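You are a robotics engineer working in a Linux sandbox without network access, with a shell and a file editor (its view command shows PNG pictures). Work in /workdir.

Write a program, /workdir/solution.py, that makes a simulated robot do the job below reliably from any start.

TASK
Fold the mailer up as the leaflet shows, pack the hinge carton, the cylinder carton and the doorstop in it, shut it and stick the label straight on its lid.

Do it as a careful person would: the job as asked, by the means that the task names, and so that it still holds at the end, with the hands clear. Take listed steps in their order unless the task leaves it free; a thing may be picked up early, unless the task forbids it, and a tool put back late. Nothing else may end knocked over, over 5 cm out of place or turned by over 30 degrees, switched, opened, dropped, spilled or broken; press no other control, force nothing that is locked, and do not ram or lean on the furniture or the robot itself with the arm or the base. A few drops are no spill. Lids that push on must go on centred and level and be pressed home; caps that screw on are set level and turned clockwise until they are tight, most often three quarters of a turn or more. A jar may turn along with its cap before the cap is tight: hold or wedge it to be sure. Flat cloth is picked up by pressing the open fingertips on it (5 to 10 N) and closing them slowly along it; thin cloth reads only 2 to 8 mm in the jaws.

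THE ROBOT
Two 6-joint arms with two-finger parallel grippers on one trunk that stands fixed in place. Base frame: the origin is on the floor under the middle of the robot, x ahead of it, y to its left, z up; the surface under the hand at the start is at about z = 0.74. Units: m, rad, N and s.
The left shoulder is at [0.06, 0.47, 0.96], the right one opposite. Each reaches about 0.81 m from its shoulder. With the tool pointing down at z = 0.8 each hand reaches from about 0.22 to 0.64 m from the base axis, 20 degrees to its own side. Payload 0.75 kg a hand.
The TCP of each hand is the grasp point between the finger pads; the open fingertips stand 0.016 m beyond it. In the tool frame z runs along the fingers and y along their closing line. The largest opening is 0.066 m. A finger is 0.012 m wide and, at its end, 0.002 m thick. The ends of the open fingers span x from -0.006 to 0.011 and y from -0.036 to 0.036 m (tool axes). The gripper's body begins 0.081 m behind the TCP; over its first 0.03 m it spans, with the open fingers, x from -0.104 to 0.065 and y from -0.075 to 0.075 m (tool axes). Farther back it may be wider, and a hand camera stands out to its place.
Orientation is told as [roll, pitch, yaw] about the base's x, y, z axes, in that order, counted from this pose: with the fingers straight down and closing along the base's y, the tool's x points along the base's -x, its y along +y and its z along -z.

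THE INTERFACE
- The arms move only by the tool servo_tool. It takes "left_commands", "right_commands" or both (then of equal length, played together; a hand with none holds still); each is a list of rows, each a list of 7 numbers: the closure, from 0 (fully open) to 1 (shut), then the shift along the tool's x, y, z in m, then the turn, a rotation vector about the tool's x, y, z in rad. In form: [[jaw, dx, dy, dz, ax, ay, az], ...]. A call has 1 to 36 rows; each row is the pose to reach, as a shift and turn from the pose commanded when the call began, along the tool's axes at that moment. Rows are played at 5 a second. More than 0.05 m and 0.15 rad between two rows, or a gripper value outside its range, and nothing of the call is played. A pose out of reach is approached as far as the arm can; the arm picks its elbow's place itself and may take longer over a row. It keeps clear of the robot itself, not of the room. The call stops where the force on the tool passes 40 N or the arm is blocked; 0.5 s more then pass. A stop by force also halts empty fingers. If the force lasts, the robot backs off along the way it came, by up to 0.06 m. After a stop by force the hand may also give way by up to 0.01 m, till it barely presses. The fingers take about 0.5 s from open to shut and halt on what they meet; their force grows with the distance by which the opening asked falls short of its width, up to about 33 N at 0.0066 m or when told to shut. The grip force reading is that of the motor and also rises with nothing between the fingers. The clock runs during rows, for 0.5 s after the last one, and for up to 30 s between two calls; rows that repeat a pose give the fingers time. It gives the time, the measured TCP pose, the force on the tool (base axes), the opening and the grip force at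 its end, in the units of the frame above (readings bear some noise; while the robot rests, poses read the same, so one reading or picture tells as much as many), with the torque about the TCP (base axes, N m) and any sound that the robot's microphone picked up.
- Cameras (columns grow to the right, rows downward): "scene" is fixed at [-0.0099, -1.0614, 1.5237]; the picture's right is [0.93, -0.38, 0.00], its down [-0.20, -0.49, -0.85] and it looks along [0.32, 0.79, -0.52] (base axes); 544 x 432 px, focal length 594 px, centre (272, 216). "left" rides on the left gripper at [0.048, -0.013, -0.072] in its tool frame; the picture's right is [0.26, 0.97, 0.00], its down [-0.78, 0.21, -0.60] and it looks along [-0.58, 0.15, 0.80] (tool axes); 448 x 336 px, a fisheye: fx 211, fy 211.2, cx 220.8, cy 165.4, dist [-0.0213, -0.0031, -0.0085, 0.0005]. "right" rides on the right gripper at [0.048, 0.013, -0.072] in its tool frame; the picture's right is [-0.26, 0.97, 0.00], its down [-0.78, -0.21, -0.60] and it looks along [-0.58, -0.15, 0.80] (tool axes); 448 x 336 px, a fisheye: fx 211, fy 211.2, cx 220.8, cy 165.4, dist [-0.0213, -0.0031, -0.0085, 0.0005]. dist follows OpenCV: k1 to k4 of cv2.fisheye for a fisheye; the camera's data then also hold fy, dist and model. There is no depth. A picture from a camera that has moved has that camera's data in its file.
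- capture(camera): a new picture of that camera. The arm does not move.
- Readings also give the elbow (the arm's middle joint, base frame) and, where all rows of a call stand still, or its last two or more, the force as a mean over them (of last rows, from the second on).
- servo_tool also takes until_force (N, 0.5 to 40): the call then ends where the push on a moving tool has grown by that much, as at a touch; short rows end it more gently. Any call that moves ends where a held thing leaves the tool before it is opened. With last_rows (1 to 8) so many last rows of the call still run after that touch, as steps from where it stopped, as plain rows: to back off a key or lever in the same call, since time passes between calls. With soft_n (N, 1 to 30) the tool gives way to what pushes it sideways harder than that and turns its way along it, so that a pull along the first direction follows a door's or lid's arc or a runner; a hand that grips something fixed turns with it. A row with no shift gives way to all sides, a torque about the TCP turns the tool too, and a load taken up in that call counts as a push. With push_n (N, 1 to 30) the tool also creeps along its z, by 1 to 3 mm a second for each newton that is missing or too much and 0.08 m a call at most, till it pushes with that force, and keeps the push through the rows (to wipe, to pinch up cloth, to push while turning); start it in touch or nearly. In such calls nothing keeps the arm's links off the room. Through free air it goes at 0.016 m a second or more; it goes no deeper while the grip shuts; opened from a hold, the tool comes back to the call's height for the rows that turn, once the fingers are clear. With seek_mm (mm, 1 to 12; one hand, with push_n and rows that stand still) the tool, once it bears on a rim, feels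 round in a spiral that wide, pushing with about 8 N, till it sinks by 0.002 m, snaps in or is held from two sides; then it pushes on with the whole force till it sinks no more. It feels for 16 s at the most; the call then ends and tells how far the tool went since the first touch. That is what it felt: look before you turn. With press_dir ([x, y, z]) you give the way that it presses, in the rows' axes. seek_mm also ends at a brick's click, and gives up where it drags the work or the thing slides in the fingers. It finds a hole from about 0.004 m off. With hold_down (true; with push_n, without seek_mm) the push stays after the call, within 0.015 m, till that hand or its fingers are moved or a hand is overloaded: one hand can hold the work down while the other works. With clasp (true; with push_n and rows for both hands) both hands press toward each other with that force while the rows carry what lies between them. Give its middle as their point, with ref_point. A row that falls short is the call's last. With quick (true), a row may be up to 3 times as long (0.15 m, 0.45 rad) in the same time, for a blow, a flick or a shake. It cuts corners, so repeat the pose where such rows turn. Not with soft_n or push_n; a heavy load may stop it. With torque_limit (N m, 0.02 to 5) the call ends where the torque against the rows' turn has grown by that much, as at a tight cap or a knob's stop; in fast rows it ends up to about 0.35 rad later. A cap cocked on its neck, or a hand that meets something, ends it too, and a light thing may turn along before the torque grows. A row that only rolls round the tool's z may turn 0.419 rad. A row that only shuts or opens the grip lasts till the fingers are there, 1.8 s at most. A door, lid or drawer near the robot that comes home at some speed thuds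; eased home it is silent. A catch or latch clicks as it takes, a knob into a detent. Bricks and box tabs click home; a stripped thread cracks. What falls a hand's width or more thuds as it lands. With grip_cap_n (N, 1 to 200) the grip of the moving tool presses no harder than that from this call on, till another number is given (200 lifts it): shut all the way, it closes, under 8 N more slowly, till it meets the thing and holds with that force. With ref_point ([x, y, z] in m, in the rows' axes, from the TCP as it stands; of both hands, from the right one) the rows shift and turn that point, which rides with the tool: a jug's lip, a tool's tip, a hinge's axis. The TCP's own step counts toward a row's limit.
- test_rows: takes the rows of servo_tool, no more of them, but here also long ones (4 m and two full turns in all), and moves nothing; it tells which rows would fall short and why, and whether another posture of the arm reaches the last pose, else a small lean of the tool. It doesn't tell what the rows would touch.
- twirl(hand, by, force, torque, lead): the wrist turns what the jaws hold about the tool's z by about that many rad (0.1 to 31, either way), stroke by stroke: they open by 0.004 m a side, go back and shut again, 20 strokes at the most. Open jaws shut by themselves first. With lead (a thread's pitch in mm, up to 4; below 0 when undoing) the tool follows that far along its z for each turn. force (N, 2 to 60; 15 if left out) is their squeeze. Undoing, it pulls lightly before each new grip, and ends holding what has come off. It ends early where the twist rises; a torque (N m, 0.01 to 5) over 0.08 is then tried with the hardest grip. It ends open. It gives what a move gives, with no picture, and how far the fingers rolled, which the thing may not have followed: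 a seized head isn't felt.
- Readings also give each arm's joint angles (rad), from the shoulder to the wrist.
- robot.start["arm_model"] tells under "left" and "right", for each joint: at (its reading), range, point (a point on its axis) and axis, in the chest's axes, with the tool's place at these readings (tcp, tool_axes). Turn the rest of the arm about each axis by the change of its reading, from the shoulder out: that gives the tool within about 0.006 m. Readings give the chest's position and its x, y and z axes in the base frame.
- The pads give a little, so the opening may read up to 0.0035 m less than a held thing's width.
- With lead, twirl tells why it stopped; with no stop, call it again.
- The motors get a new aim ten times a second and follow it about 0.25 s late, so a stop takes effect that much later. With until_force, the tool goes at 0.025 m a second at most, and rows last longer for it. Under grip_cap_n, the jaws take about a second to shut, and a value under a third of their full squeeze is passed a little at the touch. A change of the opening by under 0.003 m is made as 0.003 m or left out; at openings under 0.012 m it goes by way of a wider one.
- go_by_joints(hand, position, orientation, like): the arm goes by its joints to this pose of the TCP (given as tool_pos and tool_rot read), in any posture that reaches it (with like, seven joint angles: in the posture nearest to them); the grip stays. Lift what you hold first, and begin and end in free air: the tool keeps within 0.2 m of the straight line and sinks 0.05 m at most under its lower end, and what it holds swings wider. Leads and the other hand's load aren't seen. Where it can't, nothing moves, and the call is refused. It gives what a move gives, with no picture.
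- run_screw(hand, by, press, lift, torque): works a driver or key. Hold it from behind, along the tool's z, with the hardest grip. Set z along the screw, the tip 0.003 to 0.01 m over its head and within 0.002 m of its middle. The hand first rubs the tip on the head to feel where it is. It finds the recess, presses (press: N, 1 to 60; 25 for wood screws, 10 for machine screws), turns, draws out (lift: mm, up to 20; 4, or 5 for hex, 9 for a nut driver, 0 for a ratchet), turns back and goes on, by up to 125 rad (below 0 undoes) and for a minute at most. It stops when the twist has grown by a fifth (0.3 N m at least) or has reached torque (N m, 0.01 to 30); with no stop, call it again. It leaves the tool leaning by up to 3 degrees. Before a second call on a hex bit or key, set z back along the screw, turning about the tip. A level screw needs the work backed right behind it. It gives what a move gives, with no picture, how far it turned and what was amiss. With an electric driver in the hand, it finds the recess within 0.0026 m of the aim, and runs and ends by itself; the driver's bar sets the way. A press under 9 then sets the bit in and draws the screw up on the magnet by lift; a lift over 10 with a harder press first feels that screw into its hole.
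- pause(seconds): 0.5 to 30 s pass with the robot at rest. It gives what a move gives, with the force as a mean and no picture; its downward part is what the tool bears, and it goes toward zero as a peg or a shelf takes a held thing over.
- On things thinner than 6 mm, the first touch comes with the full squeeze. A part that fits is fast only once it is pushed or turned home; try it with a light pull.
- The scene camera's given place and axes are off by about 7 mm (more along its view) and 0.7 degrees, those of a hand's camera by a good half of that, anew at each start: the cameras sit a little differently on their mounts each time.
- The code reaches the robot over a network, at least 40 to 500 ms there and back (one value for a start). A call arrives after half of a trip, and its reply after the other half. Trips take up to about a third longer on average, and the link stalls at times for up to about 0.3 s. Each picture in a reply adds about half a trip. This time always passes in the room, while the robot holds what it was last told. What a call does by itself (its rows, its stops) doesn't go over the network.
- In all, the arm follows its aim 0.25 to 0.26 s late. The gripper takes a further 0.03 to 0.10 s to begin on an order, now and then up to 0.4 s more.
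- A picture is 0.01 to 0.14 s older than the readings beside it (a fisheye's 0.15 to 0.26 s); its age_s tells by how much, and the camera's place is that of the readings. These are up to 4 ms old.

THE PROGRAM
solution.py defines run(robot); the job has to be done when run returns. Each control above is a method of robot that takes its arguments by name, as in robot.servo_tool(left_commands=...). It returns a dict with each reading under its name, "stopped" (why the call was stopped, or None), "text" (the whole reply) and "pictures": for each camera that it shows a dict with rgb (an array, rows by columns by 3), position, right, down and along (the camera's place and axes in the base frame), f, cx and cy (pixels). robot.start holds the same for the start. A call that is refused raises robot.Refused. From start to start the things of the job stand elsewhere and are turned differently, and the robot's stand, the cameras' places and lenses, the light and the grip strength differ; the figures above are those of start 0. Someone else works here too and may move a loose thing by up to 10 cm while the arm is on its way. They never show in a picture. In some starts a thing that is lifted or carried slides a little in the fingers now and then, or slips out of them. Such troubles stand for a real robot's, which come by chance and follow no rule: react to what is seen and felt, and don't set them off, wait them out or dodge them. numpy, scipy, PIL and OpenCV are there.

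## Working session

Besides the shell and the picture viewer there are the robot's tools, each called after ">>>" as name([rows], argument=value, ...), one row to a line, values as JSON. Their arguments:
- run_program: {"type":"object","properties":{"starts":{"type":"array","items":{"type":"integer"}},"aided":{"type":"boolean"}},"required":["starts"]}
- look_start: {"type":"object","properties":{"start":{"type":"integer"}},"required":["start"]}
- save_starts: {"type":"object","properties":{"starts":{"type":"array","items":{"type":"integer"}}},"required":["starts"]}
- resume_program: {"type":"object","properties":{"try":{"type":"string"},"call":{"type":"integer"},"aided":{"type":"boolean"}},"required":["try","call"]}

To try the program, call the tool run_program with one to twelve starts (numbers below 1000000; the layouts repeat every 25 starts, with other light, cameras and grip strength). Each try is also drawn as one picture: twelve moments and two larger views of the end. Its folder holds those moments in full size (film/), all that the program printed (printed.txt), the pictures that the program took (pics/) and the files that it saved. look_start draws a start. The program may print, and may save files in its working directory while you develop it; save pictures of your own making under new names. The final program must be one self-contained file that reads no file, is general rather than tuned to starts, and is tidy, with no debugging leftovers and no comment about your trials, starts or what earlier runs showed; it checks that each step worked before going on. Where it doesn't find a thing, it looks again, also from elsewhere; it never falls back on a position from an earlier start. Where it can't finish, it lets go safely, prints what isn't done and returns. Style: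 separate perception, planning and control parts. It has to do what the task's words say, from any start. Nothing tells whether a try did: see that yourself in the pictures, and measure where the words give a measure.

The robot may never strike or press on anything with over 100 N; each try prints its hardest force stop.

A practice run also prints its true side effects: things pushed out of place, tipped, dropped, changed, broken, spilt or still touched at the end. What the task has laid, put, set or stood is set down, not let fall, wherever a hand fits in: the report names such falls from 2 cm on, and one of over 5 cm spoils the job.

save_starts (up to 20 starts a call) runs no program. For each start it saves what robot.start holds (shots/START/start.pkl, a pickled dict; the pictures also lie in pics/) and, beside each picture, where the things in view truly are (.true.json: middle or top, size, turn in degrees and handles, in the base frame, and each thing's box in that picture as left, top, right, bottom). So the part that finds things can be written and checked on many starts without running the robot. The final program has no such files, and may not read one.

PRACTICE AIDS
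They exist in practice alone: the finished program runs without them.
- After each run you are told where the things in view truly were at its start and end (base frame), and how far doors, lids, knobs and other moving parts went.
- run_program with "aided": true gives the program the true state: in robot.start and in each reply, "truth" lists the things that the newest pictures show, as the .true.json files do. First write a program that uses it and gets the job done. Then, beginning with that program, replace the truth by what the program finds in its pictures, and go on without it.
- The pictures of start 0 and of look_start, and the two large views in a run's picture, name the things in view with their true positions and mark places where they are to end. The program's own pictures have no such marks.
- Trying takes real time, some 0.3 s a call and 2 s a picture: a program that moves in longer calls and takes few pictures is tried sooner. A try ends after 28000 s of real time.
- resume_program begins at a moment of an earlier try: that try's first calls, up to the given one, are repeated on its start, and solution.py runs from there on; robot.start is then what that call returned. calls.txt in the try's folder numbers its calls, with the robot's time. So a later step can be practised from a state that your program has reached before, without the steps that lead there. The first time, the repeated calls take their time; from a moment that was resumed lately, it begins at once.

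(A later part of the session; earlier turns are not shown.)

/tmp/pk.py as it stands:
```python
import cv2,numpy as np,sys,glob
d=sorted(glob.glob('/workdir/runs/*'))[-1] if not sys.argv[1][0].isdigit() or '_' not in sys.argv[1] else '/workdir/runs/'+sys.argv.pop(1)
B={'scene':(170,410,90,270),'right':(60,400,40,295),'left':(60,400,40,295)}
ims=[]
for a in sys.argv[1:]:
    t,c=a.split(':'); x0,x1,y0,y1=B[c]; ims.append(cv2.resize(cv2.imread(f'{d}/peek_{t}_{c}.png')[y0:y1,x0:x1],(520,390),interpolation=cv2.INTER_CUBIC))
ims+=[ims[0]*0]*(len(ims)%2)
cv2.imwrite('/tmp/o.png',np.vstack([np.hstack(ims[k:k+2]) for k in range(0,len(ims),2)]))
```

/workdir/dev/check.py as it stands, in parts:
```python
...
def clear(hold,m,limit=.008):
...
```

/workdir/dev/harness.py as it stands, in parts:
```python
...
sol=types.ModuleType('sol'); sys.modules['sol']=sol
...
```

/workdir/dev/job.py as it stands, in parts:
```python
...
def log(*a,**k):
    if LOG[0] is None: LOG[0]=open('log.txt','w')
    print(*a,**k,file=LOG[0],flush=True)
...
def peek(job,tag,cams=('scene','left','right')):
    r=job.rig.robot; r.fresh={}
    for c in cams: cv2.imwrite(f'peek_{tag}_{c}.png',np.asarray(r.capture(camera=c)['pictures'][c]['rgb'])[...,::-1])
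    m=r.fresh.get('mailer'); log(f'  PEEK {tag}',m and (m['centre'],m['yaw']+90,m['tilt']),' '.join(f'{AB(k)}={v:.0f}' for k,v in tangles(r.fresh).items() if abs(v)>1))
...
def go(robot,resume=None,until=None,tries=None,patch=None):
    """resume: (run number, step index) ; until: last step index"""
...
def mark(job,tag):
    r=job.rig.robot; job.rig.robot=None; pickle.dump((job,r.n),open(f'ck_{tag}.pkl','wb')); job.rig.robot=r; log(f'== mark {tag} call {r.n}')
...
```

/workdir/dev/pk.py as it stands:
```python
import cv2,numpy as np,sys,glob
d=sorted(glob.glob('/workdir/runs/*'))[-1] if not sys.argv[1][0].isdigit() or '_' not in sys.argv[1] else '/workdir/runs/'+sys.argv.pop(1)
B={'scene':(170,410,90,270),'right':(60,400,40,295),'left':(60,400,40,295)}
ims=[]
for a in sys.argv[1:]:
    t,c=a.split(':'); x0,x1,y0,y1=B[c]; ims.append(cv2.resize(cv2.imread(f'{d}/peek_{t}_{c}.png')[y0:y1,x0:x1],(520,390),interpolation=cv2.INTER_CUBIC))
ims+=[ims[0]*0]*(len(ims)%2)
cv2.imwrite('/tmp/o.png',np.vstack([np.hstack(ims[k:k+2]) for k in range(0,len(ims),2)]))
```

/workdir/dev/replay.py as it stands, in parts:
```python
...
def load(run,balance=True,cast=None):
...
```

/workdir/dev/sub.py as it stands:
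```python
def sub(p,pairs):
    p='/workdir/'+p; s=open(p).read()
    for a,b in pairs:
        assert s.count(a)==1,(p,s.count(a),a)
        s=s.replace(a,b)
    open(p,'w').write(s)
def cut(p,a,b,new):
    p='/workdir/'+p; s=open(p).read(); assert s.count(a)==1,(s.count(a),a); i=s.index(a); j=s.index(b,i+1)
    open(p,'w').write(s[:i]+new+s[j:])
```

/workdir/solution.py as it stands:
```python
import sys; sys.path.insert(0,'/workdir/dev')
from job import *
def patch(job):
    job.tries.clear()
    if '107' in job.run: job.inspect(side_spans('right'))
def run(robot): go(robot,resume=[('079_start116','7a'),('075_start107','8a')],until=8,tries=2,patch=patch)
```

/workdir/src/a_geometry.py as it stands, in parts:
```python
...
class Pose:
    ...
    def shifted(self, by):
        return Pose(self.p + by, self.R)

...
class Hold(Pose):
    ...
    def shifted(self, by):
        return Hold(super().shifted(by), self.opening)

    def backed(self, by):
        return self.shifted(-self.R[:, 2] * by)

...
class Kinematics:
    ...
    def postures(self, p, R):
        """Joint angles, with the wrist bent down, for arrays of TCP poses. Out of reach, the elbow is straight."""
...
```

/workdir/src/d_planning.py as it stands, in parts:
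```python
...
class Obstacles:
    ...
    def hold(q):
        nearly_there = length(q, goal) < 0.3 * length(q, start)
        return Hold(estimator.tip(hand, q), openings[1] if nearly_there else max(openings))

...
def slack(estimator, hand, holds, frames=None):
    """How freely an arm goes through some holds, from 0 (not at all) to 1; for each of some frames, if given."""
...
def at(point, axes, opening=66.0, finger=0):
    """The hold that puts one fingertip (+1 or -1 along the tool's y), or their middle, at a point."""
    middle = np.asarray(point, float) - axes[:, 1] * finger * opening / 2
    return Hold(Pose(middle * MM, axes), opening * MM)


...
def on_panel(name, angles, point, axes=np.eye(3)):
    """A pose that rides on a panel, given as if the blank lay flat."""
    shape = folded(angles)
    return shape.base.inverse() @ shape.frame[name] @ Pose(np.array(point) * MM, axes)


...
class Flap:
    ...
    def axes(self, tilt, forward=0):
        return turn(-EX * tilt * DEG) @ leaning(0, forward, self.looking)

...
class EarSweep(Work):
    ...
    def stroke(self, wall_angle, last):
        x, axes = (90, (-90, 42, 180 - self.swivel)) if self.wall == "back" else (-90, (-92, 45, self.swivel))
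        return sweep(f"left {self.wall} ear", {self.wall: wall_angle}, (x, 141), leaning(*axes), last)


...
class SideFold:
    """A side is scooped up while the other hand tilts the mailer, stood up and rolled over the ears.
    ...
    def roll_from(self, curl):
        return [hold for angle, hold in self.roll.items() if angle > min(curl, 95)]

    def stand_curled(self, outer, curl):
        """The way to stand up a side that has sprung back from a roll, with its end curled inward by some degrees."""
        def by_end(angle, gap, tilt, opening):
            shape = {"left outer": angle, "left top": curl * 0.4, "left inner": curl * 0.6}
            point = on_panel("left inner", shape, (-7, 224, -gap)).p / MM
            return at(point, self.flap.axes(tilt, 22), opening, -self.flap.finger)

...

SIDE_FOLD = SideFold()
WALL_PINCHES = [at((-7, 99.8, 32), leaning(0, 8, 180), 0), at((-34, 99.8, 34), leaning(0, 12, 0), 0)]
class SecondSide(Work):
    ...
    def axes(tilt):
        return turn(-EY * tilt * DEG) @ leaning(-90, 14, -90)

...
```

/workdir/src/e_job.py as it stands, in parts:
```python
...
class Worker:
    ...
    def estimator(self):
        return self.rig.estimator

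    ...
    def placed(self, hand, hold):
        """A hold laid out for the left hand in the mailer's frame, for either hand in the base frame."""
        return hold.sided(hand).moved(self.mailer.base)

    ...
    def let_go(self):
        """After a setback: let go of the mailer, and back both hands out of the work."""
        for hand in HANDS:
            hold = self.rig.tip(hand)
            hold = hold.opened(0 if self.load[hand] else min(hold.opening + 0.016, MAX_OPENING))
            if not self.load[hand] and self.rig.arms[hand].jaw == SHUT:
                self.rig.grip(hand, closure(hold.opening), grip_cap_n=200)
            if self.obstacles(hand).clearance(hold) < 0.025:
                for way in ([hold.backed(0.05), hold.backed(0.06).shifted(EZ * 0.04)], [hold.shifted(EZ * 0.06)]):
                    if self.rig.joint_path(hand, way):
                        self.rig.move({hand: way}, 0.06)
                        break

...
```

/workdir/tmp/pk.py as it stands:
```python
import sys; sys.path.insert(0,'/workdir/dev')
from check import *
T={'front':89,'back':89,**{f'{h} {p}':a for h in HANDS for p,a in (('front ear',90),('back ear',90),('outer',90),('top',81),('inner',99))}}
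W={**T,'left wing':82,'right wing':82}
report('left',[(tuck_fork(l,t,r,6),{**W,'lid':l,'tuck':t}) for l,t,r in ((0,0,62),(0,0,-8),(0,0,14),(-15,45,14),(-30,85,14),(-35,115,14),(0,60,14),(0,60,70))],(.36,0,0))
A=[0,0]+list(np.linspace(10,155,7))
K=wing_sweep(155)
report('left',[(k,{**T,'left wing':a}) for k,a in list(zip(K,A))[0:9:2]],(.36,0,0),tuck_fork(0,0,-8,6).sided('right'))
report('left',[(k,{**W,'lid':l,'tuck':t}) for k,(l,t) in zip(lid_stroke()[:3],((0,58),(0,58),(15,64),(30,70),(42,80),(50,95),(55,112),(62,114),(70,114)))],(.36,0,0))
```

```bash
cd /workdir; for d in $(ls -d runs/* | tail -2); do echo $d; cat $d/log.txt | grep -v "pinch_front\|idle\|release_wall" | cut -c1-200 | head -50; done
```

```text
runs/086_start116
== 7 roll the left side call 309 t=592 real 0
    316 clamp_walls:549<roll_left_side:573 l at[-61.  50.  37.] off[ 0. -2.  2.] o2.6 Fz4
    318 clamp_walls:551<roll_left_side:573 r at[  1. -72.  65.] off[10.  2. 15.] o57.1 Fz8
  [322] clamp_walls:555<roll_left_side:573 l 0.75 [386.  20.   2.] d[ 1. -1. -0.] f=85 b=86 LfE=83? LbE=83? Lo=51? Ltop=34/37 Li=72/68 RfE=87 RbE=86
  [329] roll_left_side:572<attempt:190 lr 0.67 0.76 [386.  19.   2.] d[ 1. -2. -0.] f=65 b=59 lid=-2 LfE=86/82 LbE=83 Lo=49 Ltop=27/37! Li=83/68! RfE=86/81 RbE=85
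    336 clamp_walls:549<roll_left_side:573 l at[-62.  51.  39.] off[-0. -1.  4.] o2.4 Fz6
    338 clamp_walls:551<roll_left_side:573 r at[  2. -73.  65.] off[12.  1. 15.] o58.0 Fz8
  [342] clamp_walls:555<roll_left_side:573 l 0.79 [387.  20.   1.] d[ 1. -1. -1.] f=90 b=84 lid=-3/-0 LfE=81? LbE=83? Lo=51? Ltop=31/37 Li=75/68! RfE=84/82 RbE=85/82
  [349] roll_left_side:572<attempt:190 lr 0.66 0.80 [387.  19.   2.] d[ 1. -2. -0.] f=65 b=59 lid=-2 LfE=86/82 LbE=82 Lo=49 Ltop=25/37! Li=84/68! RfE=84/81 RbE=84
    356 clamp_walls:549<roll_left_side:573 l at[-63.  51.  37.] off[-1. -1.  3.] o2.0 Fz6
    358 clamp_walls:551<roll_left_side:573 r at[ -2. -72.  65.] off[ 8.  2. 14.] o56.4 Fz8
  [362] clamp_walls:555<roll_left_side:573 l 0.79 [388.  20.   2.] d[ 2. -2. -0.] f=90 b=88 LfE=83? LbE=83? Lo=50? Ltop=30/37 Li=76/68! RfE=84 RbE=84/87
Setback: the left arm cannot reach [0.4 0.1 0.8].
  [370] roll_left_side:572<attempt:190 lr 0.75 0.74 [378.  11.   8.] d[ 1. -3. -0.] f=65 b=59 lid=-3 LfE=86/82 LbE=83 Lo=48 Ltop=26/37! Li=79/68! RfE=82/66! RbE=76/71
== 7 roll the left side AGAIN call 370 t=719 real 102
    377 clamp_walls:549<roll_left_side:573 l at[-62.  52.  37.] off[-0. -0.  3.] o2.0 Fz5
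    379 clamp_walls:551<roll_left_side:573 r at[ -0. -73.  64.] off[10.  1. 14.] o56.4 Fz5
  [383] clamp_walls:555<roll_left_side:573 l 0.85 [378.  13.   8.] d[ 0. -1. -0.] f=87 b=88 lid=-3/-1 LfE=82? LbE=83? Lo=50? Ltop=33/37 Li=74/68 RfE=80/67! RbE=76/71
Setback: the left arm cannot reach [0.4 0.1 0.8].
  [391] roll_left_side:572<attempt:190 lr 0.77 0.62 [367.  -1.  16.] d[ 2. -2. -1.] f=65 b=60 lid=-3 LfE=84 LbE=82 Lo=49 Ltop=34/37 Li=74/68 RfE=73/66! RbE=71/66
== end FAILED at roll the left side call 393 t=775 real 148
runs/087_start107
  [291]  lr 0.62 0.78 [346.   8.  -3.] d[-1.  3.  0.] lid=-3 RfE=88 RbE=90? Ro=53 Rtop=0/48! Ri=52/1!
== 8 roll the right side call 291 t=697 real 9
  [294] pinch_wall:398<tow:413 l LOST 0.48 [346.   8.  -3.] d[-1.  3.  0.] lid=-3 RfE=88? RbE=90? Ro=53? Rtop=0/48! Ri=52/1!
    296 pinch_wall:400<tow:413 l at[-7. 99. 32.] off[ 0. -0. -0.] o8.4 Fz6
    298 tow:415<prepare:365 l at[-3. 87. 32.] off[ 1. -1. -0.] o8.4 Fz1
  [306] tow:418<prepare:365 lr 0.72 0.76 [354.  -5.  -1.] d[1. 4. 0.] lid=-3 RfE=89 RbE=91? Ro=53/50 Rtop=0/48! Ri=54/1!
  [309] pinch_wall:398<roll_right_side:589 l LOST 0.45 [354.  -5.  -1.] d[1. 4. 0.] lid=-3 RfE=89? RbE=91? Ro=53? Rtop=0/48! Ri=54/1!
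    311 pinch_wall:400<roll_right_side:589 l at[-5. 99. 34.] off[ 2. -1.  2.] o8.4 Fz5
  [312] roll_right_side:590<attempt:190 r 0.79 [352.  -6.  -1.] d[-1.  4.  0.] lid=-2 RfE=89? RbE=90? Ro=53? Ri=53/1!
    314 roll_right_side:599<attempt:190 l at[-2. 98. 34.] off[ 5. -1.  4.] o8.4 Fz11
  [315] right hand out of reach, approached as far as the arm can: row 9 (row 9: the arm can't take that pose from this posture; short by 0.011 m and 0.087 rad)
    315 roll:517<roll_right_side:600 r at[  -8. -117.  103.] off[0. 0. 0.] o43.8 Fz3
Setback: right hand out of reach, approached as far as the arm can: row 9 (row 9: the arm can't take that pose from this posture; short by 0.011 m and 0.087 rad).
    316 let_go:85<recover:212 l at[ -6. 101.  30.] off[ 1.  1. -0.] o24.4 Fz3
  [324] roll_right_side:588<attempt:190 lr 0.72 0.73 [353.  -2.  -1.] d[0. 4. 1.] lid=-2 RfE=90/87 RbE=92? Ro=53/51 Rtop=0/48! Ri=53/2!
== 8 roll the right side AGAIN call 324 t=773 real 73
  [327] pinch_wall:398<roll_right_side:589 l LOST 0.56 [353.  -2.  -1.] d[0. 4. 1.] lid=-2 RfE=90? RbE=92? Ro=53? Rtop=0/48! Ri=53/2!
    329 pinch_wall:400<roll_right_side:589 l at[-6. 99. 32.] off[ 1. -0.  0.] o8.4 Fz2
  [330] roll_right_side:590<attempt:190 r 0.80 [352.  -2.  -1.] d[-2.  4.  1.] RfE=90? RbE=92? Ro=54? Ri=53/1!
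    332 roll_right_side:599<attempt:190 l at[-3. 98. 33.] off[ 4. -2.  3.] o8.4 Fz0
  [333] right hand out of reach, approached as far as the arm can: row 9 (row 9: the arm can't take that pose from this posture; short by 0.012 m and 0.105 rad)
    333 roll:517<roll_right_side:600 r at[  -6. -117.   98.] off[0. 0. 0.] o44.2 Fz3
Setback: right hand out of reach, approached as far as the arm can: row 9 (row 9: the arm can't take that pose from this posture; short by 0.012 m and 0.105 rad).
    334 let_go:85<recover:212 l at[-6. 98. 32.] off[ 1. -2.  2.] o24.4 Fz-1
  [342] roll_right_side:588<attempt:190 lr 0.74 0.79 [352.   1.  -2.] d[-1.  4. -0.] lid=-2 RfE=89/87 RbE=93? Ro=54/51 Rtop=0/48! Ri=53/2!
== end FAILED at roll the right side call 344 t=823 real 112
```

```bash
cd /workdir; awk '/^class Flap/,/^class WallFold/' src/d_planning.py; cat > /tmp/t.py <<'EOF'
import sys; sys.path.insert(0,'/workdir/dev')
from job import *
sol.print=harness.print=print
for run,ck,hand,outer,curl in (('079_start116','7a','left',49,105),('087_start107','8a','right',51,49)):
    job,n=pickle.load(open(f'/workdir/runs/{run}/ck_{ck}.pkl','rb'))
    S=SIDE_FOLD
    for name,way in (('stand',S.low_scoop+S.stand),('curled',S.stand_curled(outer,curl)),('roll',S.roll_from(0))):
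        print(name,[round(float(slack(job.estimator,hand,[job.placed(hand,h)])),2) for h in way])
        for h in way:
            if name=='curled': print(np.round(h.p*1e3), np.round(job.estimator.postures(hand,job.placed(hand,h).p,job.placed(hand,h).R),2))
    print(job.estimator.kinematics[hand].limits.T)
EOF
cd /tmp; python t.py
```

```text
class Flap:
    """A flap whose crease runs along x, worked by a hand whose jaws close across that crease."""

    def __init__(self, crease, length, looking):
        self.crease, self.length, self.looking = np.array([*crease, 0.0]), length, looking
        self.finger = int(np.sign(self.axes(0)[1, 1]))

    def axes(self, tilt, forward=0):
        return turn(-EX * tilt * DEG) @ leaning(0, forward, self.looking)

    def point(self, radius, angle, behind=1.4):
        """A point at or `behind` the middle of the card when the flap is folded up by `angle`."""
        c, s = np.cos(angle * DEG), np.sin(angle * DEG)
        return self.crease + EY * (radius * c + behind * s) + EZ * (1.4 + radius * s - behind * c)


class WallFold(Work):
stand [1.0, 1.0, 1.0, 1.0, 1.0, 1.0, 1.0, 0.86, 1.0]
curled [1.0, 1.0, 0.0, 0.0, 1.0]
[-29. 160.  99.] [ 0.6  0.2  2.5  2.4  0.4 -1.5]
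[ -7. 122.  59.] [ 0.7  0.4  2.3  2.6  0.5 -1.6]
[ -7. 104.  68.] [ 0.8  0.4  2.2  2.5  0.2 -1.5]
[-7. 91. 67.] [ 0.8  0.4  2.1 -0.3  0.1  1.3]
[-7. 80. 63.] [ 0.9  0.4  1.9 -0.4  0.4  1.4]
roll [1.0, 1.0, 1.0, 1.0, 1.0, 1.0, 1.0]
[[-3.1 -1.8  0.  -3.1 -1.8 -3.1]
 [ 3.1  1.2  3.1  3.1  2.2  3.1]]
stand [1.0, 1.0, 1.0, 1.0, 1.0, 1.0, 0.93, 0.75, 1.0]
curled [0.68, 0.94, 0.0, 0.0, 1.0]
[-29. 196. 138.] [ 0.6 -0.1  2.6  2.1  0.3 -1.2]
[ -7. 157.  98.] [ 0.7  0.2  2.4  2.5  0.4 -1.6]
[ -7. 128. 104.] [ 0.8  0.2  2.3  2.2  0.1 -1.2]
[ -7. 112. 103.] [ 0.9  0.2  2.1 -0.3  0.2  1.3]
[ -7.  96. 100.] [ 1.   0.3  2.  -0.4  0.5  1.4]
roll [1.0, 1.0, 1.0, 1.0, 1.0, 1.0, 1.0]
[[-3.1 -1.8  0.  -3.1 -1.8 -3.1]
 [ 3.1  1.2  3.1  3.1  2.2  3.1]]
```

```bash
cd /workdir; python - <<'EOF'
import sys; sys.path.insert(0,'dev')
from sub import *
cut('src/d_planning.py','        def by_end(angle, gap, tilt, opening):','SIDE_FOLD = SideFold()','''        def by_end(angle, gap, opening):
            shape = {"left outer": angle, "left top": curl * 0.4, "left inner": curl * 0.6}
            point = on_panel("left inner", shape, (-7, 224, -gap)).p / MM
            return at(point, self.flap.axes(16, 22), opening, -self.flap.finger)

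        def by_corner(angle, gap, tilt):
            return at(self.flap.point(63, angle) + (-7, gap - 1, -10), self.flap.axes(tilt, 22), 66, self.flap.finger)

        angles = np.linspace(outer, 88, 4)
        if curl < 75:
            holds = [by_end(*row) for row in zip(angles, (10, 2, 2, 2), (20, 20, 35, 55))]
        else:
            holds = [by_corner(*row) for row in zip(angles, (5, 1, 1, 1), (5, 8, 12, 16))]
        return [holds[0].backed(0.065)] + holds


''')
sub('src/e_job.py',[("""                for way in ([hold.backed(0.05), hold.backed(0.06).shifted(EZ * 0.04)], [hold.shifted(EZ * 0.06)]):
""","""                hold = hold.shifted(EZ * 0.008)
                for way in ([hold, hold.backed(0.05), hold.backed(0.06).shifted(EZ * 0.04)], [hold.shifted(EZ * 0.06)]):
""")])
EOF
cd /tmp; python t.py | grep curled; cd /workdir; sed -i "s/if '107' in job.run/if '075_start107' in job.run/; s/('075_start107','8a')/('087_start107','8')/" solution.py; grep -n "def scan" -A32 src/b_perception.py;  grep -n "def refit" -A22 src/b_perception.py
```

```text
curled [1.0, 1.0, 1.0, 1.0, 1.0]
curled [1.0, 1.0, 1.0, 1.0, 1.0]
570:    def scan(self, views, spans, expected):
571-        """Try creases at all the angles (degrees) in their spans, and keep what the views bear out best."""
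572-        def likeness(angles):
573-            mailer = self.mailer.folded(angles)
574-            total = -min(sum(abs(angle - expected.degrees(name)) for name, angle in angles.items()) / 10, 2.5)
575-            for view in views:
576-                edges = Edges(mailer, view, RIM.moved_by[:, [HINGES.index(name) for name in angles]].any(1))
577-                total += (edges.strength(view, np.arange(-2.5, 2.6, 0.5)).max(1) - 0.3).sum()
578-                total += view.overlap(mailer.outlines()) / 60
579-            return total
580-
581-        self.expect(max((dict(zip(spans, angles)) for angles in itertools.product(*spans.values())), key=likeness), 4)
582-
583-    def refit(self, views, doubtful, loose, reach):
584-        """Fit the mailer anew after it has been handled, and may have slid by up to `reach`. `doubtful` lists the
585-        angles that some creases may have; `loose` names those that may have given a little. Return the share found."""
586-        expected = self.mailer
587-        for hand in HANDS:
588-            if f"{hand} inner" in doubtful:
589-                self.scan(views, {name: doubtful[name][::2] for name in (f"{hand} outer", f"{hand} inner")}, expected)
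590-        self.search(views, reach, reach * 6)
591-        self.loosen(creases={**dict.fromkeys(loose, 6), **dict.fromkeys(doubtful, 12)})
592-        for view in views:
593-            self.observe(view)
594-        for name, angles in doubtful.items():
595-            self.scan(views, {name: angles}, expected)
596-        self.loosen(0.003, DEG, dict.fromkeys(loose, 3))
597-        return np.mean([self.observe(view) for view in views])
598-
599-    def observe_flat(self, view):
600-        """As observe, for the flat blank and a camera whose pose may still be far off."""
601-        self.place(view)
602-        x, y, yaw = self.x[:3]
583:    def refit(self, views, doubtful, loose, reach):
584-        """Fit the mailer anew after it has been handled, and may have slid by up to `reach`. `doubtful` lists the
585-        angles that some creases may have; `loose` names those that may have given a little. Return the share found."""
586-        expected = self.mailer
587-        for hand in HANDS:
588-            if f"{hand} inner" in doubtful:
589-                self.scan(views, {name: doubtful[name][::2] for name in (f"{hand} outer", f"{hand} inner")}, expected)
590-        self.search(views, reach, reach * 6)
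591-        self.loosen(creases={**dict.fromkeys(loose, 6), **dict.fromkeys(doubtful, 12)})
592-        for view in views:
593-            self.observe(view)
594-        for name, angles in doubtful.items():
595-            self.scan(views, {name: angles}, expected)
596-        self.loosen(0.003, DEG, dict.fromkeys(loose, 3))
597-        return np.mean([self.observe(view) for view in views])
598-
599-    def observe_flat(self, view):
600-        """As observe, for the flat blank and a camera whose pose may still be far off."""
601-        self.place(view)
602-        x, y, yaw = self.x[:3]
603-        seen, _ = match_blank([view], yaw + np.arange(-10, 11, 2.5) * DEG, within((x, y), 0.06))
604-        fix = on_table(x, y, yaw) @ on_table(*seen).inverse()
605-        return self.observe(view, np.r_[fix(view.pose.p) - view.pose.p, rotvec(fix.R)])
```

>>> resume_program(try="079_start116", call=309, aided=true)

```text
start 116: the program ran to its end; ended at 752 s after 70 calls; force stops 0; side effects: none; picture: runs/088_start116/film.png
truly, at the start (base frame, m): mailer middle [0.311, 0.035, 0.741], turned -114.0 degrees; hinge carton middle [0.322, 0.289, 0.749], turned 54.0 degrees; mailer inside top [0.315, 0.034, 0.743], turned -114.0 degrees; cylinder carton middle [0.418, 0.362, 0.75], turned -95.0 degrees; doorstop middle [0.573, 0.141, 0.75], turned -104.0 degrees; label middle [0.56, -0.272, 0.815], turned -87.0 degrees; mailer right back ear middle [0.342, -0.119, 0.741], turned to 0.0 degrees (shut 90.0, open 0.0); mailer right outer wall middle [0.256, -0.088, 0.741], turned to 0.0 degrees (shut 90.0, open 0.0); mailer back wall middle [0.396, -0.003, 0.741], turned to -0.0 degrees (shut 90.0, open 0.0); mailer right wall top middle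 [0.241, -0.12, 0.741], turned to 0.0 degrees (shut 90.0, open 0.0); mailer left inner wall middle [0.395, 0.221, 0.741], turned to 0.0 degrees (shut 90.0, open 0.0); mailer right lid wing middle [0.433, -0.146, 0.741], turned to 0.0 degrees (shut 90.0, open 0.0); mailer left wall top middle [0.381, 0.19, 0.741], turned to 0.0 degrees (shut 90.0, open 0.0); mailer right inner wall middle [0.227, -0.151, 0.741], turned to 0.0 degrees (shut 90.0, open 0.0); mailer left outer wall middle [0.367, 0.158, 0.741], turned to 0.0 degrees (shut 90.0, open 0.0); mailer lid middle [0.479, -0.041, 0.741], turned to -0.0 degrees (shut 90.0, open 0.0)
truly, at the end (base frame, m): mailer middle [0.375, 0.028, 0.741], turned -81.0 degrees; hinge carton middle [0.326, 0.458, 0.749], turned 1.0 degrees; mailer inside top [0.379, 0.029, 0.743], turned -81.0 degrees; cylinder carton middle [0.463, 0.459, 0.75], turned -180.0 degrees; doorstop middle [0.604, 0.31, 0.75], turned -15.0 degrees; label middle [0.56, -0.272, 0.815], turned -87.0 degrees; mailer left lid wing middle [0.479, 0.163, 0.848], turned to 0.9 degrees (shut 90.0, open 0.0); mailer left wall top middle [0.351, 0.17, 0.794], turned to 28.7 degrees (shut 90.0, open 0.0); mailer left inner wall middle [0.356, 0.142, 0.808], turned to 79.1 degrees (shut 90.0, open 0.0); mailer left back ear middle [0.41, 0.139, 0.781], turned to 82.3 degrees (shut 90.0, open 0.0); mailer left outer wall middle [0.354, 0.15, 0.766], turned to 51.3 degrees (shut 90.0, open 0.0); mailer right inner wall middle [0.408, -0.173, 0.743], turned to 0.0 degrees (shut 90.0, open 0.0); mailer left front ear middle [0.311, 0.123, 0.78], turned to 82.5 degrees (shut 90.0, open 0.0); mailer right wall top middle [0.403, -0.139, 0.742], turned to 0.0 degrees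 (shut 90.0, open 0.0); label feeder middle [0.603, -0.27, 0.777], turned -87.0 degrees; mailer right front ear middle [0.345, -0.082, 0.78], turned to 81.0 degrees (shut 90.0, open 0.0)
truly, parts that move: mailer right back ear turns from 90 (shut) to 0 (open) degrees: 0 at the start, 0 to 95.3 on the way, 82.9 at the end; mailer right outer wall turns from 90 (shut) to 0 (open) degrees: 0 at the start, 0 to 5.3 on the way, 0.8 at the end; mailer back wall turns from 90 (shut) to 0 (open) degrees: -0 at the start, -0 to 88 on the way, 59.5 at the end; mailer right wall top turns from 90 (shut) to 0 (open) degrees: 0 at the start, 0 to 0 on the way, 0 at the end; mailer left inner wall turns from 90 (shut) to 0 (open) degrees: 0 at the start, 0 to 136.6 on the way, 79.1 at the end; mailer right lid wing turns from 90 (shut) to 0 (open) degrees: 0 at the start, 0 to 0.5 on the way, 0.4 at the end; mailer left wall top turns from 90 (shut) to 0 (open) degrees: 0 at the start, 0 to 60.9 on the way, 28.7 at the end; mailer right inner wall turns from 90 (shut) to 0 (open) degrees: 0 at the start, 0 to 0 on the way, 0 at the end
FAILED at roll the left side 7x2
```

>>> resume_program(try="087_start107", call=291, aided=true)

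```text
start 107: the program ran to its end; ended at 858 s after 71 calls; force stops 2, the hardest at 59 N; side effects: none; picture: runs/089_start107/film.png
truly, at the start (base frame, m): mailer middle [0.297, -0.042, 0.741], turned -75.0 degrees; hinge carton middle [0.471, 0.396, 0.749], turned 76.0 degrees; mailer inside top [0.301, -0.041, 0.743], turned -75.0 degrees; cylinder carton middle [0.511, 0.268, 0.75], turned 108.0 degrees; doorstop middle [0.329, 0.341, 0.75], turned 13.0 degrees; label middle [0.364, -0.396, 0.815], turned -65.0 degrees; mailer right outer wall middle [0.333, -0.173, 0.741], turned to 0.0 degrees (shut 90.0, open 0.0); mailer right back ear middle [0.419, -0.141, 0.741], turned to 0.0 degrees (shut 90.0, open 0.0); mailer back wall middle [0.387, -0.018, 0.741], turned to -0.0 degrees (shut 90.0, open 0.0); mailer right wall top middle [0.342, -0.206, 0.741], turned to 0.0 degrees (shut 90.0, open 0.0); mailer right front ear middle [0.242, -0.19, 0.741], turned to -0.0 degrees (shut 90.0, open 0.0); mailer right inner wall middle [0.351, -0.239, 0.741], turned to 0.0 degrees (shut 90.0, open 0.0); mailer front wall middle [0.207, -0.067, 0.741], turned to 0.0 degrees (shut 90.0, open 0.0); mailer left lid wing middle [0.445, 0.118, 0.741], turned to 0.0 degrees (shut 90.0, open 0.0); mailer left inner wall middle [0.243, 0.154, 0.741], turned to 0.0 degrees (shut 90.0, open 0.0); mailer left back ear middle [0.351, 0.105, 0.741], turned to 0.0 degrees (shut 90.0, open 0.0)
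truly, at the end (base frame, m): mailer middle [0.356, -0.008, 0.741], turned -90.0 degrees; hinge carton middle [0.471, 0.396, 0.749], turned 76.0 degrees; mailer inside top [0.36, -0.008, 0.743], turned -90.0 degrees; cylinder carton middle [0.6, 0.301, 0.75], turned -61.0 degrees; doorstop middle [0.329, 0.341, 0.75], turned 13.0 degrees; label middle [0.364, -0.396, 0.815], turned -65.0 degrees; label feeder middle [0.403, -0.378, 0.777], turned -65.0 degrees; mailer right inner wall middle [0.356, -0.146, 0.827], turned to 1.2 degrees (shut 90.0, open 0.0); mailer right lid wing middle [0.423, -0.123, 0.865], turned to 0.4 degrees (shut 90.0, open 0.0); mailer left lid wing middle [0.423, 0.107, 0.865], turned to 1.0 degrees (shut 90.0, open 0.0); mailer right wall top middle [0.356, -0.152, 0.793], turned to 48.4 degrees (shut 90.0, open 0.0); mailer left wall top middle [0.356, 0.092, 0.805], turned to 82.5 degrees (shut 90.0, open 0.0); mailer right outer wall middle [0.356, -0.132, 0.766], turned to 49.6 degrees (shut 90.0, open 0.0); mailer right back ear middle [0.392, -0.109, 0.773], turned to 87.3 degrees (shut 90.0, open 0.0); mailer right front ear middle [0.321, -0.11, 0.773], turned to 86.4 degrees (shut 90.0, open 0.0); mailer left outer wall middle [0.356, 0.095, 0.773], turned to 89.6 degrees (shut 90.0, open 0.0)
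truly, parts that move: mailer right outer wall turns from 90 (shut) to 0 (open) degrees: 0 at the start, 0 to 90.6 on the way, 49.6 at the end; mailer right back ear turns from 90 (shut) to 0 (open) degrees: 0 at the start, 0 to 98.6 on the way, 87.3 at the end; mailer back wall turns from 90 (shut) to 0 (open) degrees: -0 at the start, -0 to 87.6 on the way, 87.6 at the end; mailer right wall top turns from 90 (shut) to 0 (open) degrees: 0 at the start, 0 to 85.9 on the way, 48.4 at the end; mailer right front ear turns from 90 (shut) to 0 (open) degrees: -0 at the start, -0 to 98.2 on the way, 86.4 at the end; mailer right inner wall turns from 90 (shut) to 0 (open) degrees: 0 at the start, 0 to 4.7 on the way, 1.2 at the end; mailer front wall turns from 90 (shut) to 0 (open) degrees: 0 at the start, 0 to 87.6 on the way, 87.6 at the end; mailer left lid wing turns from 90 (shut) to 0 (open) degrees: 0 at the start, 0 to 1 on the way, 1 at the end
FAILED at roll the right side 8x2
```

```bash
cd /workdir; for d in $(ls -d runs/* | tail -2); do echo $d; cat $d/log.txt | grep -v "pinch_front\|idle\|release_wall\|pinch_wall" | cut -c1-200 | head -40; done
```

```text
runs/088_start116
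== 7 roll the left side call 309 t=592 real 0
    316 clamp_walls:550<roll_left_side:574 l at[-61.  50.  37.] off[-0. -2.  2.] o2.4 Fz3
    318 clamp_walls:552<roll_left_side:574 r at[ -2. -72.  64.] off[ 8.  1. 14.] o57.5 Fz7
  [322] clamp_walls:556<roll_left_side:574 l 0.75 [385.  20.   2.] d[ 1. -2. -1.] f=86 b=88 LfE=83? LbE=83? Lo=51? Ltop=34/37 Li=73/68 RfE=87/84 RbE=86
    325 roll:520<roll_left_side:577 l at[-6. 80. 30.] off[ 1. -7. 10.] o53.2 Fz11
    326 roll:522<roll_left_side:577 l at[-7. 86. 29.] off[ -0. -13.  12.] o52.5 Fz2
    327 roll:525<roll_left_side:577 l at[-7. 91. 25.] off[-0. -9.  8.] o53.4 Fz7
    328 roll:525<roll_left_side:577 l at[-8. 94. 22.] off[-1. -6.  5.] o53.4 Fz4
    329 roll:525<roll_left_side:577 l at[-11. 102.   9.] off[-4.  2. -8.] o29.9 Fz-4
    330 roll:525<roll_left_side:577 l at[ -5. 101.  24.] off[2. 1. 7.] o30.8 Fz10
    331 roll:525<roll_left_side:577 l at[ -7. 108.  13.] off[-0.  9. -8.] o10.0 Fz-1
    332 roll:525<roll_left_side:577 l at[ -9. 107.   7.] off[ -2.   8. -10.] o9.5 Fz-4
    333 roll:525<roll_left_side:577 l at[ -5. 107.  13.] off[ 2.  8. -2.] o9.0 Fz3
    334 roll:525<roll_left_side:577 l at[ -3. 101.  23.] off[4. 1. 6.] o12.9 Fz12
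    335 roll:525<roll_left_side:577 l at[-9. 99. 11.] off[-3. -1. -4.] o8.5 Fz-1
  [343] roll_left_side:573<attempt:191 lr 0.73 0.74 [381.  23.   5.] d[ 1. -2. -0.] f=66 b=60 lid=-2 LfE=87/82 LbE=83 Lo=51 Ltop=22/28 Li=88/79! RfE=89/86 RbE=86
== 7 roll the left side AGAIN call 343 t=669 real 78
    350 clamp_walls:550<roll_left_side:574 l at[-62.  50.  38.] off[-0. -2.  3.] o2.0 Fz6
    352 clamp_walls:552<roll_left_side:574 r at[ -1. -71.  64.] off[ 8.  2. 14.] o56.4 Fz5
  [356] clamp_walls:556<roll_left_side:574 l 0.77 [382.  23.   5.] d[ 1. -2. -0.] f=90 b=88 LfE=84? LbE=81? Lo=51? Ltop=26 Li=80/77 RfE=89/86 RbE=86
    359 roll:520<roll_left_side:577 l at[-5. 82. 30.] off[ 2. -5. 10.] o51.3 Fz11
    360 roll:522<roll_left_side:577 l at[-7. 86. 29.] off[  0. -13.  12.] o50.8 Fz2
    361 roll:525<roll_left_side:577 l at[-7. 90. 26.] off[ 0. -9.  9.] o50.0 Fz7
    362 roll:525<roll_left_side:577 l at[-8. 98. 20.] off[-1. -2.  3.] o30.3 Fz6
    363 roll:525<roll_left_side:577 l at[ -7. 106.  11.] off[-0.  6. -6.] o9.4 Fz-9
    364 roll:525<roll_left_side:577 l at[ -3. 103.  21.] off[4. 4. 4.] o9.9 Fz10
    365 roll:525<roll_left_side:577 l at[ -8. 102.  16.] off[-1.  3. -5.] o8.5 Fz-9
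    366 roll:525<roll_left_side:577 l at[-10. 104.   7.] off[ -3.   4. -10.] o9.5 Fz-11
    367 roll:525<roll_left_side:577 l at[ -5. 104.  15.] off[2. 4. 0.] o8.7 Fz4
    368 roll:525<roll_left_side:577 l at[ -2. 102.  24.] off[5. 2. 7.] o11.4 Fz12
    369 roll:525<roll_left_side:577 l at[ -7. 100.  12.] off[-0.  0. -3.] o8.5 Fz-6
  [377] roll_left_side:573<attempt:191 lr 0.70 0.70 [376.  26.   9.] d[ 1. -2.  0.] f=65 b=60 lid=-2 LfE=87/82 LbE=82 Lo=50 Ltop=23/29 Li=89/79! RfE=86/81 RbE=85
== end FAILED at roll the left side call 379 t=752 real 166
runs/089_start107
== 8 roll the right side call 291 t=697 real 0
  [306] tow:419<prepare:366 lr 0.67 0.73 [354.  -3.  -1.] d[-0.  5.  0.] lid=-3 RfE=89 RbE=91/87 Ro=53/50 Rtop=0/48! Ri=54/1!
  [312] roll_right_side:591<attempt:191 r 0.79 [353.  -2.  -1.] d[-1.  4.  0.] lid=-2 RfE=90? RbE=91? Ro=53? Rtop=0/48! Ri=53/1!
    314 roll_right_side:600<attempt:191 l at[-4. 99. 32.] off[ 3. -1.  2.] o8.4 Fz4
  [316] stopped in row 10 (right hand): the force on the tool passed its limit at 44 N (the readings are from after the stop); the commanded pose is now the measured one
    317 roll:520<roll_right_side:601 r at[ -1. -73.  69.] off[0. 0. 0.] o46.3 Fz2
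Setback: stopped in row 10 (right hand): the force on the tool passed its limit at 44 N (the readings are from after the stop); the commanded pose is now the measured one.
    318 let_go:85<recover:213 l at[ -7. 100.  31.] off[-0.  0.  1.] o24.4 Fz2
  [326] roll_right_side:589<attempt:191 lr 0.64 0.66 [351.  13.  -1.] d[0. 4. 1.] lid=-2 RfE=90/87 RbE=92/88 Ro=58/51! Rtop=20/49! Ri=-21/1!
== 8 roll the right side AGAIN call 326 t=774 real 65
    333 tow:416<prepare:366 l at[-4. 81. 34.] off[ 1. -0.  2.] o8.4 Fz3
  [341] tow:419<prepare:366 lr 0.68 0.65 [355.  -4.   0.] d[0. 5. 0.] lid=-2 RfE=93/86 RbE=97/87! Ro=54/50 Rtop=28/48! Ri=-16/1!
  [347] roll_right_side:591<attempt:191 r 0.66 [355.  -5.   0.] d[-1.  5.  0.] RfE=93? RbE=97? Ro=51? Rtop=30/48! Ri=-15/1!
    349 roll_right_side:600<attempt:191 l at[-6. 98. 30.] off[ 1. -1. -0.] o8.4 Fz-2
  [350] stopped in row 4 (right hand): the force on the tool passed its limit at 59 N (the readings are from after the stop); the commanded pose is now the measured one
    351 roll:518<roll_right_side:601 r at[  -2. -237.   58.] off[0. 0. 0.] o7.9 Fz4
Setback: stopped in row 4 (right hand): the force on the tool passed its limit at 59 N (the readings are from after the stop); the commanded pose is now the measured one.
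    352 let_go:85<recover:213 l at[ -5. 103.  29.] off[ 2.  3. -1.] o24.4 Fz-4
  [360] roll_right_side:589<attempt:191 lr 0.66 0.62 [357.  -4.   0.] d[1. 4. 0.] RfE=93/86 RbE=99/87! Ro=48 Rtop=30/48! Ri=-5/1
== end FAILED at roll the right side call 362 t=858 real 127
```

```bash
cd /workdir; cat > solution.py <<'EOF'
import sys; sys.path.insert(0,'/workdir/dev')
from job import *
def roll(self, hand, stand):
    side=SIDE_FOLD
    self.stroke(hand, stand, 0.06, touching=True)
    mark(self,'8s')
    peek(self,'s')
    for a,h in side.roll.items():
        try: self.stroke(hand,[h],0.045,touching=True,grip_cap_n=200)
        except Setback as e: log(e); peek(self,a); break
        peek(self,a)
    raise Done
Job.roll=roll
def run(robot): go(robot,resume=[('075_start107',8)],until=8,tries=2)
EOF
grep -B1 -A14 "^== 8 roll the right side call" runs/075_start107/log.txt | cut -c1-150 | head -3;  awk '/^== 8/{c++} c==1' runs/075_start107/log.txt | grep -A8 "roll_right_side.* l at" | tail -9 | cut -c1-200
```

```text
  [252] roll_left_side:509<attempt:180 lr 0.75 0.79 [403.  38.  -3.] d[1. 5. 0.] lid=-4/-0 RfE=87 RbE=89
== 8 roll the right side call 252 t=610 real 606
  [255] pinch_wall:357<tow:372 l 0.67 [405.  37.  -3.] d[3. 4. 0.] lid=-4/-0 RfE=87? RbE=89?
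    277 roll_right_side:526<attempt:180 l at[ -5. 101.  34.] off[ 2. -2.  2.] o8.4 Fz3
    278 roll_right_side:527<attempt:180 l at[-4. 97. 35.] off[ 2. -3.  5.] o8.4 Fz6
  [280] stopped in row 15 (right hand): the force on the tool passed its limit at 43 N (the readings are from after the stop); the commanded pose is now the measured one
    281 roll:462<roll_right_side:528 r at[ -1. -78.  67.] off[0. 0. 0.] o46.9 Fz1
    281 idle left moved [ 1.  3. -1.] Fz13
Setback, trying to roll the right side: stopped in row 15 (right hand): the force on the tool passed its limit at 43 N (the readings are from after the stop); the commanded pose is now the measured on
    282 let_go:81<attempt:184 l at[-6. 97. 32.] off[ 1. -3.  2.] o24.4 Fz3
    284 let_go:81<attempt:184 r at[ -1. -77.  67.] off[ 0.  0. -0.] o63.0 Fz2
    284 idle left moved [-0. -1.  2.] Fz-5
```

>>> resume_program(try="075_start107", call=252, aided=true)

```text
start 107: the program ran to its end; ended at 702 s after 60 calls; force stops 0; side effects: order box right inner is still touched; order box left side is still touched; order box left inner is still touched; picture: runs/090_start107/film.png
truly, at the start (base frame, m): mailer middle [0.297, -0.042, 0.741], turned -75.0 degrees; hinge carton middle [0.471, 0.396, 0.749], turned 76.0 degrees; mailer inside top [0.301, -0.041, 0.743], turned -75.0 degrees; cylinder carton middle [0.511, 0.268, 0.75], turned 108.0 degrees; doorstop middle [0.329, 0.341, 0.75], turned 13.0 degrees; label middle [0.364, -0.396, 0.815], turned -65.0 degrees; mailer right outer wall middle [0.333, -0.173, 0.741], turned to 0.0 degrees (shut 90.0, open 0.0); mailer right back ear middle [0.419, -0.141, 0.741], turned to 0.0 degrees (shut 90.0, open 0.0); mailer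 back wall middle [0.387, -0.018, 0.741], turned to -0.0 degrees (shut 90.0, open 0.0); mailer right wall top middle [0.342, -0.206, 0.741], turned to 0.0 degrees (shut 90.0, open 0.0); mailer right front ear middle [0.242, -0.19, 0.741], turned to -0.0 degrees (shut 90.0, open 0.0); mailer right inner wall middle [0.351, -0.239, 0.741], turned to 0.0 degrees (shut 90.0, open 0.0); mailer front wall middle [0.207, -0.067, 0.741], turned to 0.0 degrees (shut 90.0, open 0.0); mailer left lid wing middle [0.445, 0.118, 0.741], turned to 0.0 degrees (shut 90.0, open 0.0); mailer left inner wall middle [0.243, 0.154, 0.741], turned to 0.0 degrees (shut 90.0, open 0.0); mailer left back ear middle [0.351, 0.105, 0.741], turned to 0.0 degrees (shut 90.0, open 0.0)
truly, at the end (base frame, m): mailer middle [0.354, -0.01, 0.741], turned -91.0 degrees; hinge carton middle [0.471, 0.396, 0.749], turned 76.0 degrees; mailer inside top [0.358, -0.01, 0.743], turned -91.0 degrees; cylinder carton middle [0.6, 0.301, 0.75], turned -61.0 degrees; doorstop middle [0.329, 0.341, 0.75], turned 13.0 degrees; label middle [0.364, -0.396, 0.815], turned -65.0 degrees; mailer right inner wall middle [0.352, -0.091, 0.776], turned to 50.5 degrees (shut 90.0, open 0.0); mailer right outer wall middle [0.352, -0.113, 0.773], turned to 90.3 degrees (shut 90.0, open 0.0); mailer left inner wall middle [0.355, 0.087, 0.774], turned to 98.6 degrees (shut 90.0, open 0.0); mailer left outer wall middle [0.355, 0.093, 0.773], turned to 90.0 degrees (shut 90.0, open 0.0); mailer left wall top middle [0.355, 0.09, 0.805], turned to 81.8 degrees (shut 90.0, open 0.0); mailer right wall top middle [0.352, -0.109, 0.804], turned to 99.3 degrees (shut 90.0, open 0.0); mailer right front ear middle [0.317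, -0.109, 0.773], turned to 89.9 degrees (shut 90.0, open 0.0); mailer left back ear middle [0.391, 0.089, 0.773], turned to 89.6 degrees (shut 90.0, open 0.0); mailer front wall middle [0.291, -0.009, 0.773], turned to 87.6 degrees (shut 90.0, open 0.0); mailer back wall middle [0.417, -0.011, 0.773], turned to 87.4 degrees (shut 90.0, open 0.0)
truly, parts that move: mailer right outer wall turns from 90 (shut) to 0 (open) degrees: 0 at the start, -0.4 to 90.4 on the way, 90.3 at the end; mailer right back ear turns from 90 (shut) to 0 (open) degrees: 0 at the start, -3.3 to 168.5 on the way, 90 at the end; mailer back wall turns from 90 (shut) to 0 (open) degrees: -0 at the start, -0 to 87.4 on the way, 87.4 at the end; mailer right wall top turns from 90 (shut) to 0 (open) degrees: 0 at the start, -0.2 to 99.7 on the way, 99.3 at the end; mailer right front ear turns from 90 (shut) to 0 (open) degrees: -0 at the start, -2.1 to 167.2 on the way, 89.9 at the end; mailer right inner wall turns from 90 (shut) to 0 (open) degrees: 0 at the start, 0 to 50.5 on the way, 50.5 at the end; mailer front wall turns from 90 (shut) to 0 (open) degrees: 0 at the start, -0.6 to 90.4 on the way, 87.6 at the end; mailer left lid wing turns from 90 (shut) to 0 (open) degrees: 0 at the start, 0 to 1.1 on the way, 1 at the end
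until
```

```bash
cd /workdir; d=$(ls -d runs/* | tail -1); echo $d; cat $d/log.txt | grep -v "pinch_front\|idle\|release_wall\|pinch_wall" | cut -c1-200 | tail -24; python dev/pk.py 50:scene 75:scene 100:scene 120:scene 100:right 120:right
```

```text
runs/090_start107
  [273] roll_right_side:591<attempt:191 r 0.83 [353.  -6.  -1.] d[0. 4. 0.] lid=-3 RfE=87? RbE=89?
    275 roll_right_side:594<attempt:191 l at[ -7. 112.  31.] off[-0. -1. -0.] o8.4 Fz-4
    277 roll_right_side:596<attempt:191 l at[ -6. 101.  33.] off[ 1. -2.  1.] o8.4 Fz2
    278 roll_right_side:600<attempt:191 l at[-5. 98. 32.] off[ 2. -2.  2.] o8.4 Fz3
    279 roll_right_side:601<attempt:191 r at[  -5. -112.  116.] off[ 2. -2. -1.] o8.2 Fz0
== mark 8s call 279
  PEEK s ([0.352, -0.011, 0.743], -1.0, 1) Li=98 Lo=90 Ltop=82 Ri=6 LbE=90 Rtop=6 Ro=84 RfE=89 RbE=89 LfE=90 f=88 b=87
    283 roll_right_side:601<attempt:191 r at[ -5. -99. 110.] off[ 2. -1.  0.] o29.6 Fz1
  PEEK 25 ([0.352, -0.011, 0.742], -1.0, 0) Li=98 Lo=90 Ltop=82 LfE=90 Ri=12 LbE=90 Rtop=14 Ro=90 RfE=90 f=88 b=87
    287 roll_right_side:601<attempt:191 r at[ -5. -95.  94.] off[ 2. -1.  1.] o58.3 Fz2
  PEEK 50 ([0.352, -0.011, 0.742], -1.0, 0) Li=98 Lo=90 Ltop=82 LfE=90 Ri=14 Rtop=36 LbE=90 Ro=90 RfE=90 f=88 b=87
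    291 roll_right_side:601<attempt:191 r at[ -4. -86.  82.] off[3. 1. 4.] o64.0 Fz4
  PEEK 75 ([0.352, -0.011, 0.741], -1.0, 0) Li=98 Lo=90 Ltop=82 LfE=90 Ri=13 Rtop=58 LbE=90 Ro=90 RfE=90 RbE=90 f=88 b=87
    295 roll_right_side:601<attempt:191 r at[ -5. -83.  61.] off[2. 1. 1.] o63.8 Fz3
  PEEK 100 ([0.352, -0.011, 0.741], -1.0, 0) Li=98 Lo=90 Rtop=84 Ltop=82 Ri=11 Ro=90 LbE=90 RfE=90 RbE=90 f=88 b=87
    299 roll_right_side:601<attempt:191 r at[ -5. -82.  48.] off[2. 1. 2.] o57.1 Fz4
  PEEK 120 ([0.352, -0.011, 0.741], -1.0, 0) Li=98 Rtop=99 Lo=90 Ri=14 Ltop=82 Ro=90 RfE=90 LbE=90 RbE=90 f=88 b=87
    303 roll_right_side:601<attempt:191 r at[ -4. -82.  35.] off[3. 1. 4.] o45.4 Fz7
  PEEK 138 ([0.352, -0.011, 0.741], -1.0, 0) Ri=32 Li=98 Lo=90 Ltop=82 Rtop=100 Ro=90 RfE=90 RbE=90 LbE=90 f=88 b=87
  [307] stopped in row 2 (right hand): the held thing left the tool; the commanded pose is now the measured one
    308 roll_right_side:601<attempt:191 r at[ -3. -86.  23.] off[0. 0. 0.] o35.2 Fz-0
    309 roll_right_side:601<attempt:191 r at[ -3. -86.  22.] off[ 0. -0. -1.] o35.0 Fz4
  PEEK 152 ([0.354, -0.01, 0.741], -1.0, 0) Ri=50 Ro=90 Li=99 Lo=90 Ltop=82 Rtop=99 RfE=90 LbE=90 f=88 b=87
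== end until call 312 t=700 real 107
```

View /tmp/o.png

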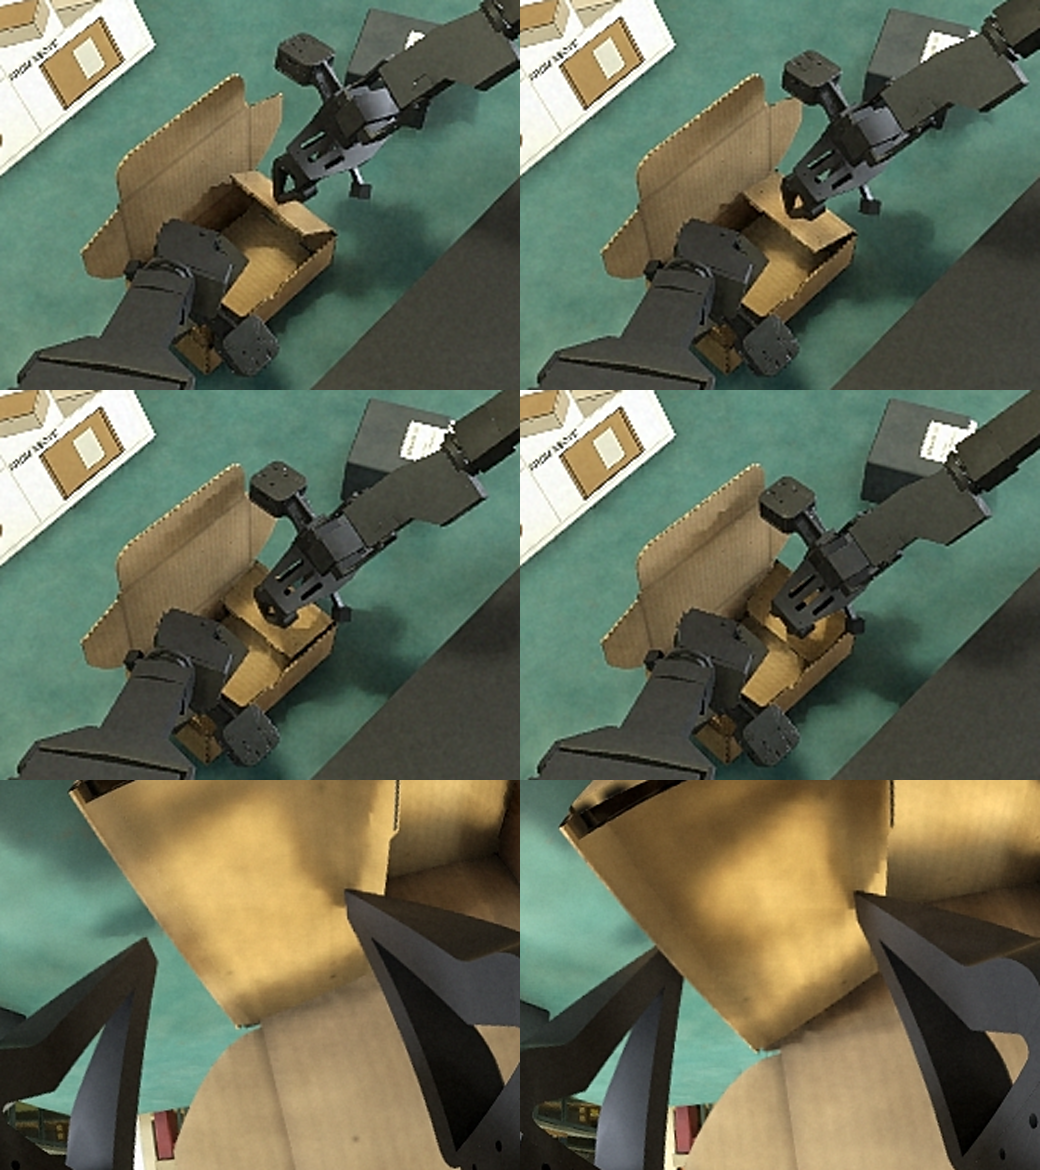

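```bash
cd /workdir; cat > solution.py <<'EOF'
import sys; sys.path.insert(0,'/workdir/dev')
from job import *
def roll(self, hand, stand):
    side=SIDE_FOLD; curl=self.curl(hand)
    mark(self,'8s')
    for a,h in enumerate(stand+side.roll_from(curl)[:3]):
        try: self.stroke(hand,[h],0.045,touching=True,grip_cap_n=200)
        except Setback as e: log(e); peek(self,a); break
        peek(self,a)
    raise Done
Job.roll=roll
def run(robot): go(robot,resume=[('079_start116','7a'),('087_start107','8')],until=8,tries=2,patch=lambda j:j.tries.clear())
EOF
```

```text
(no output)
```

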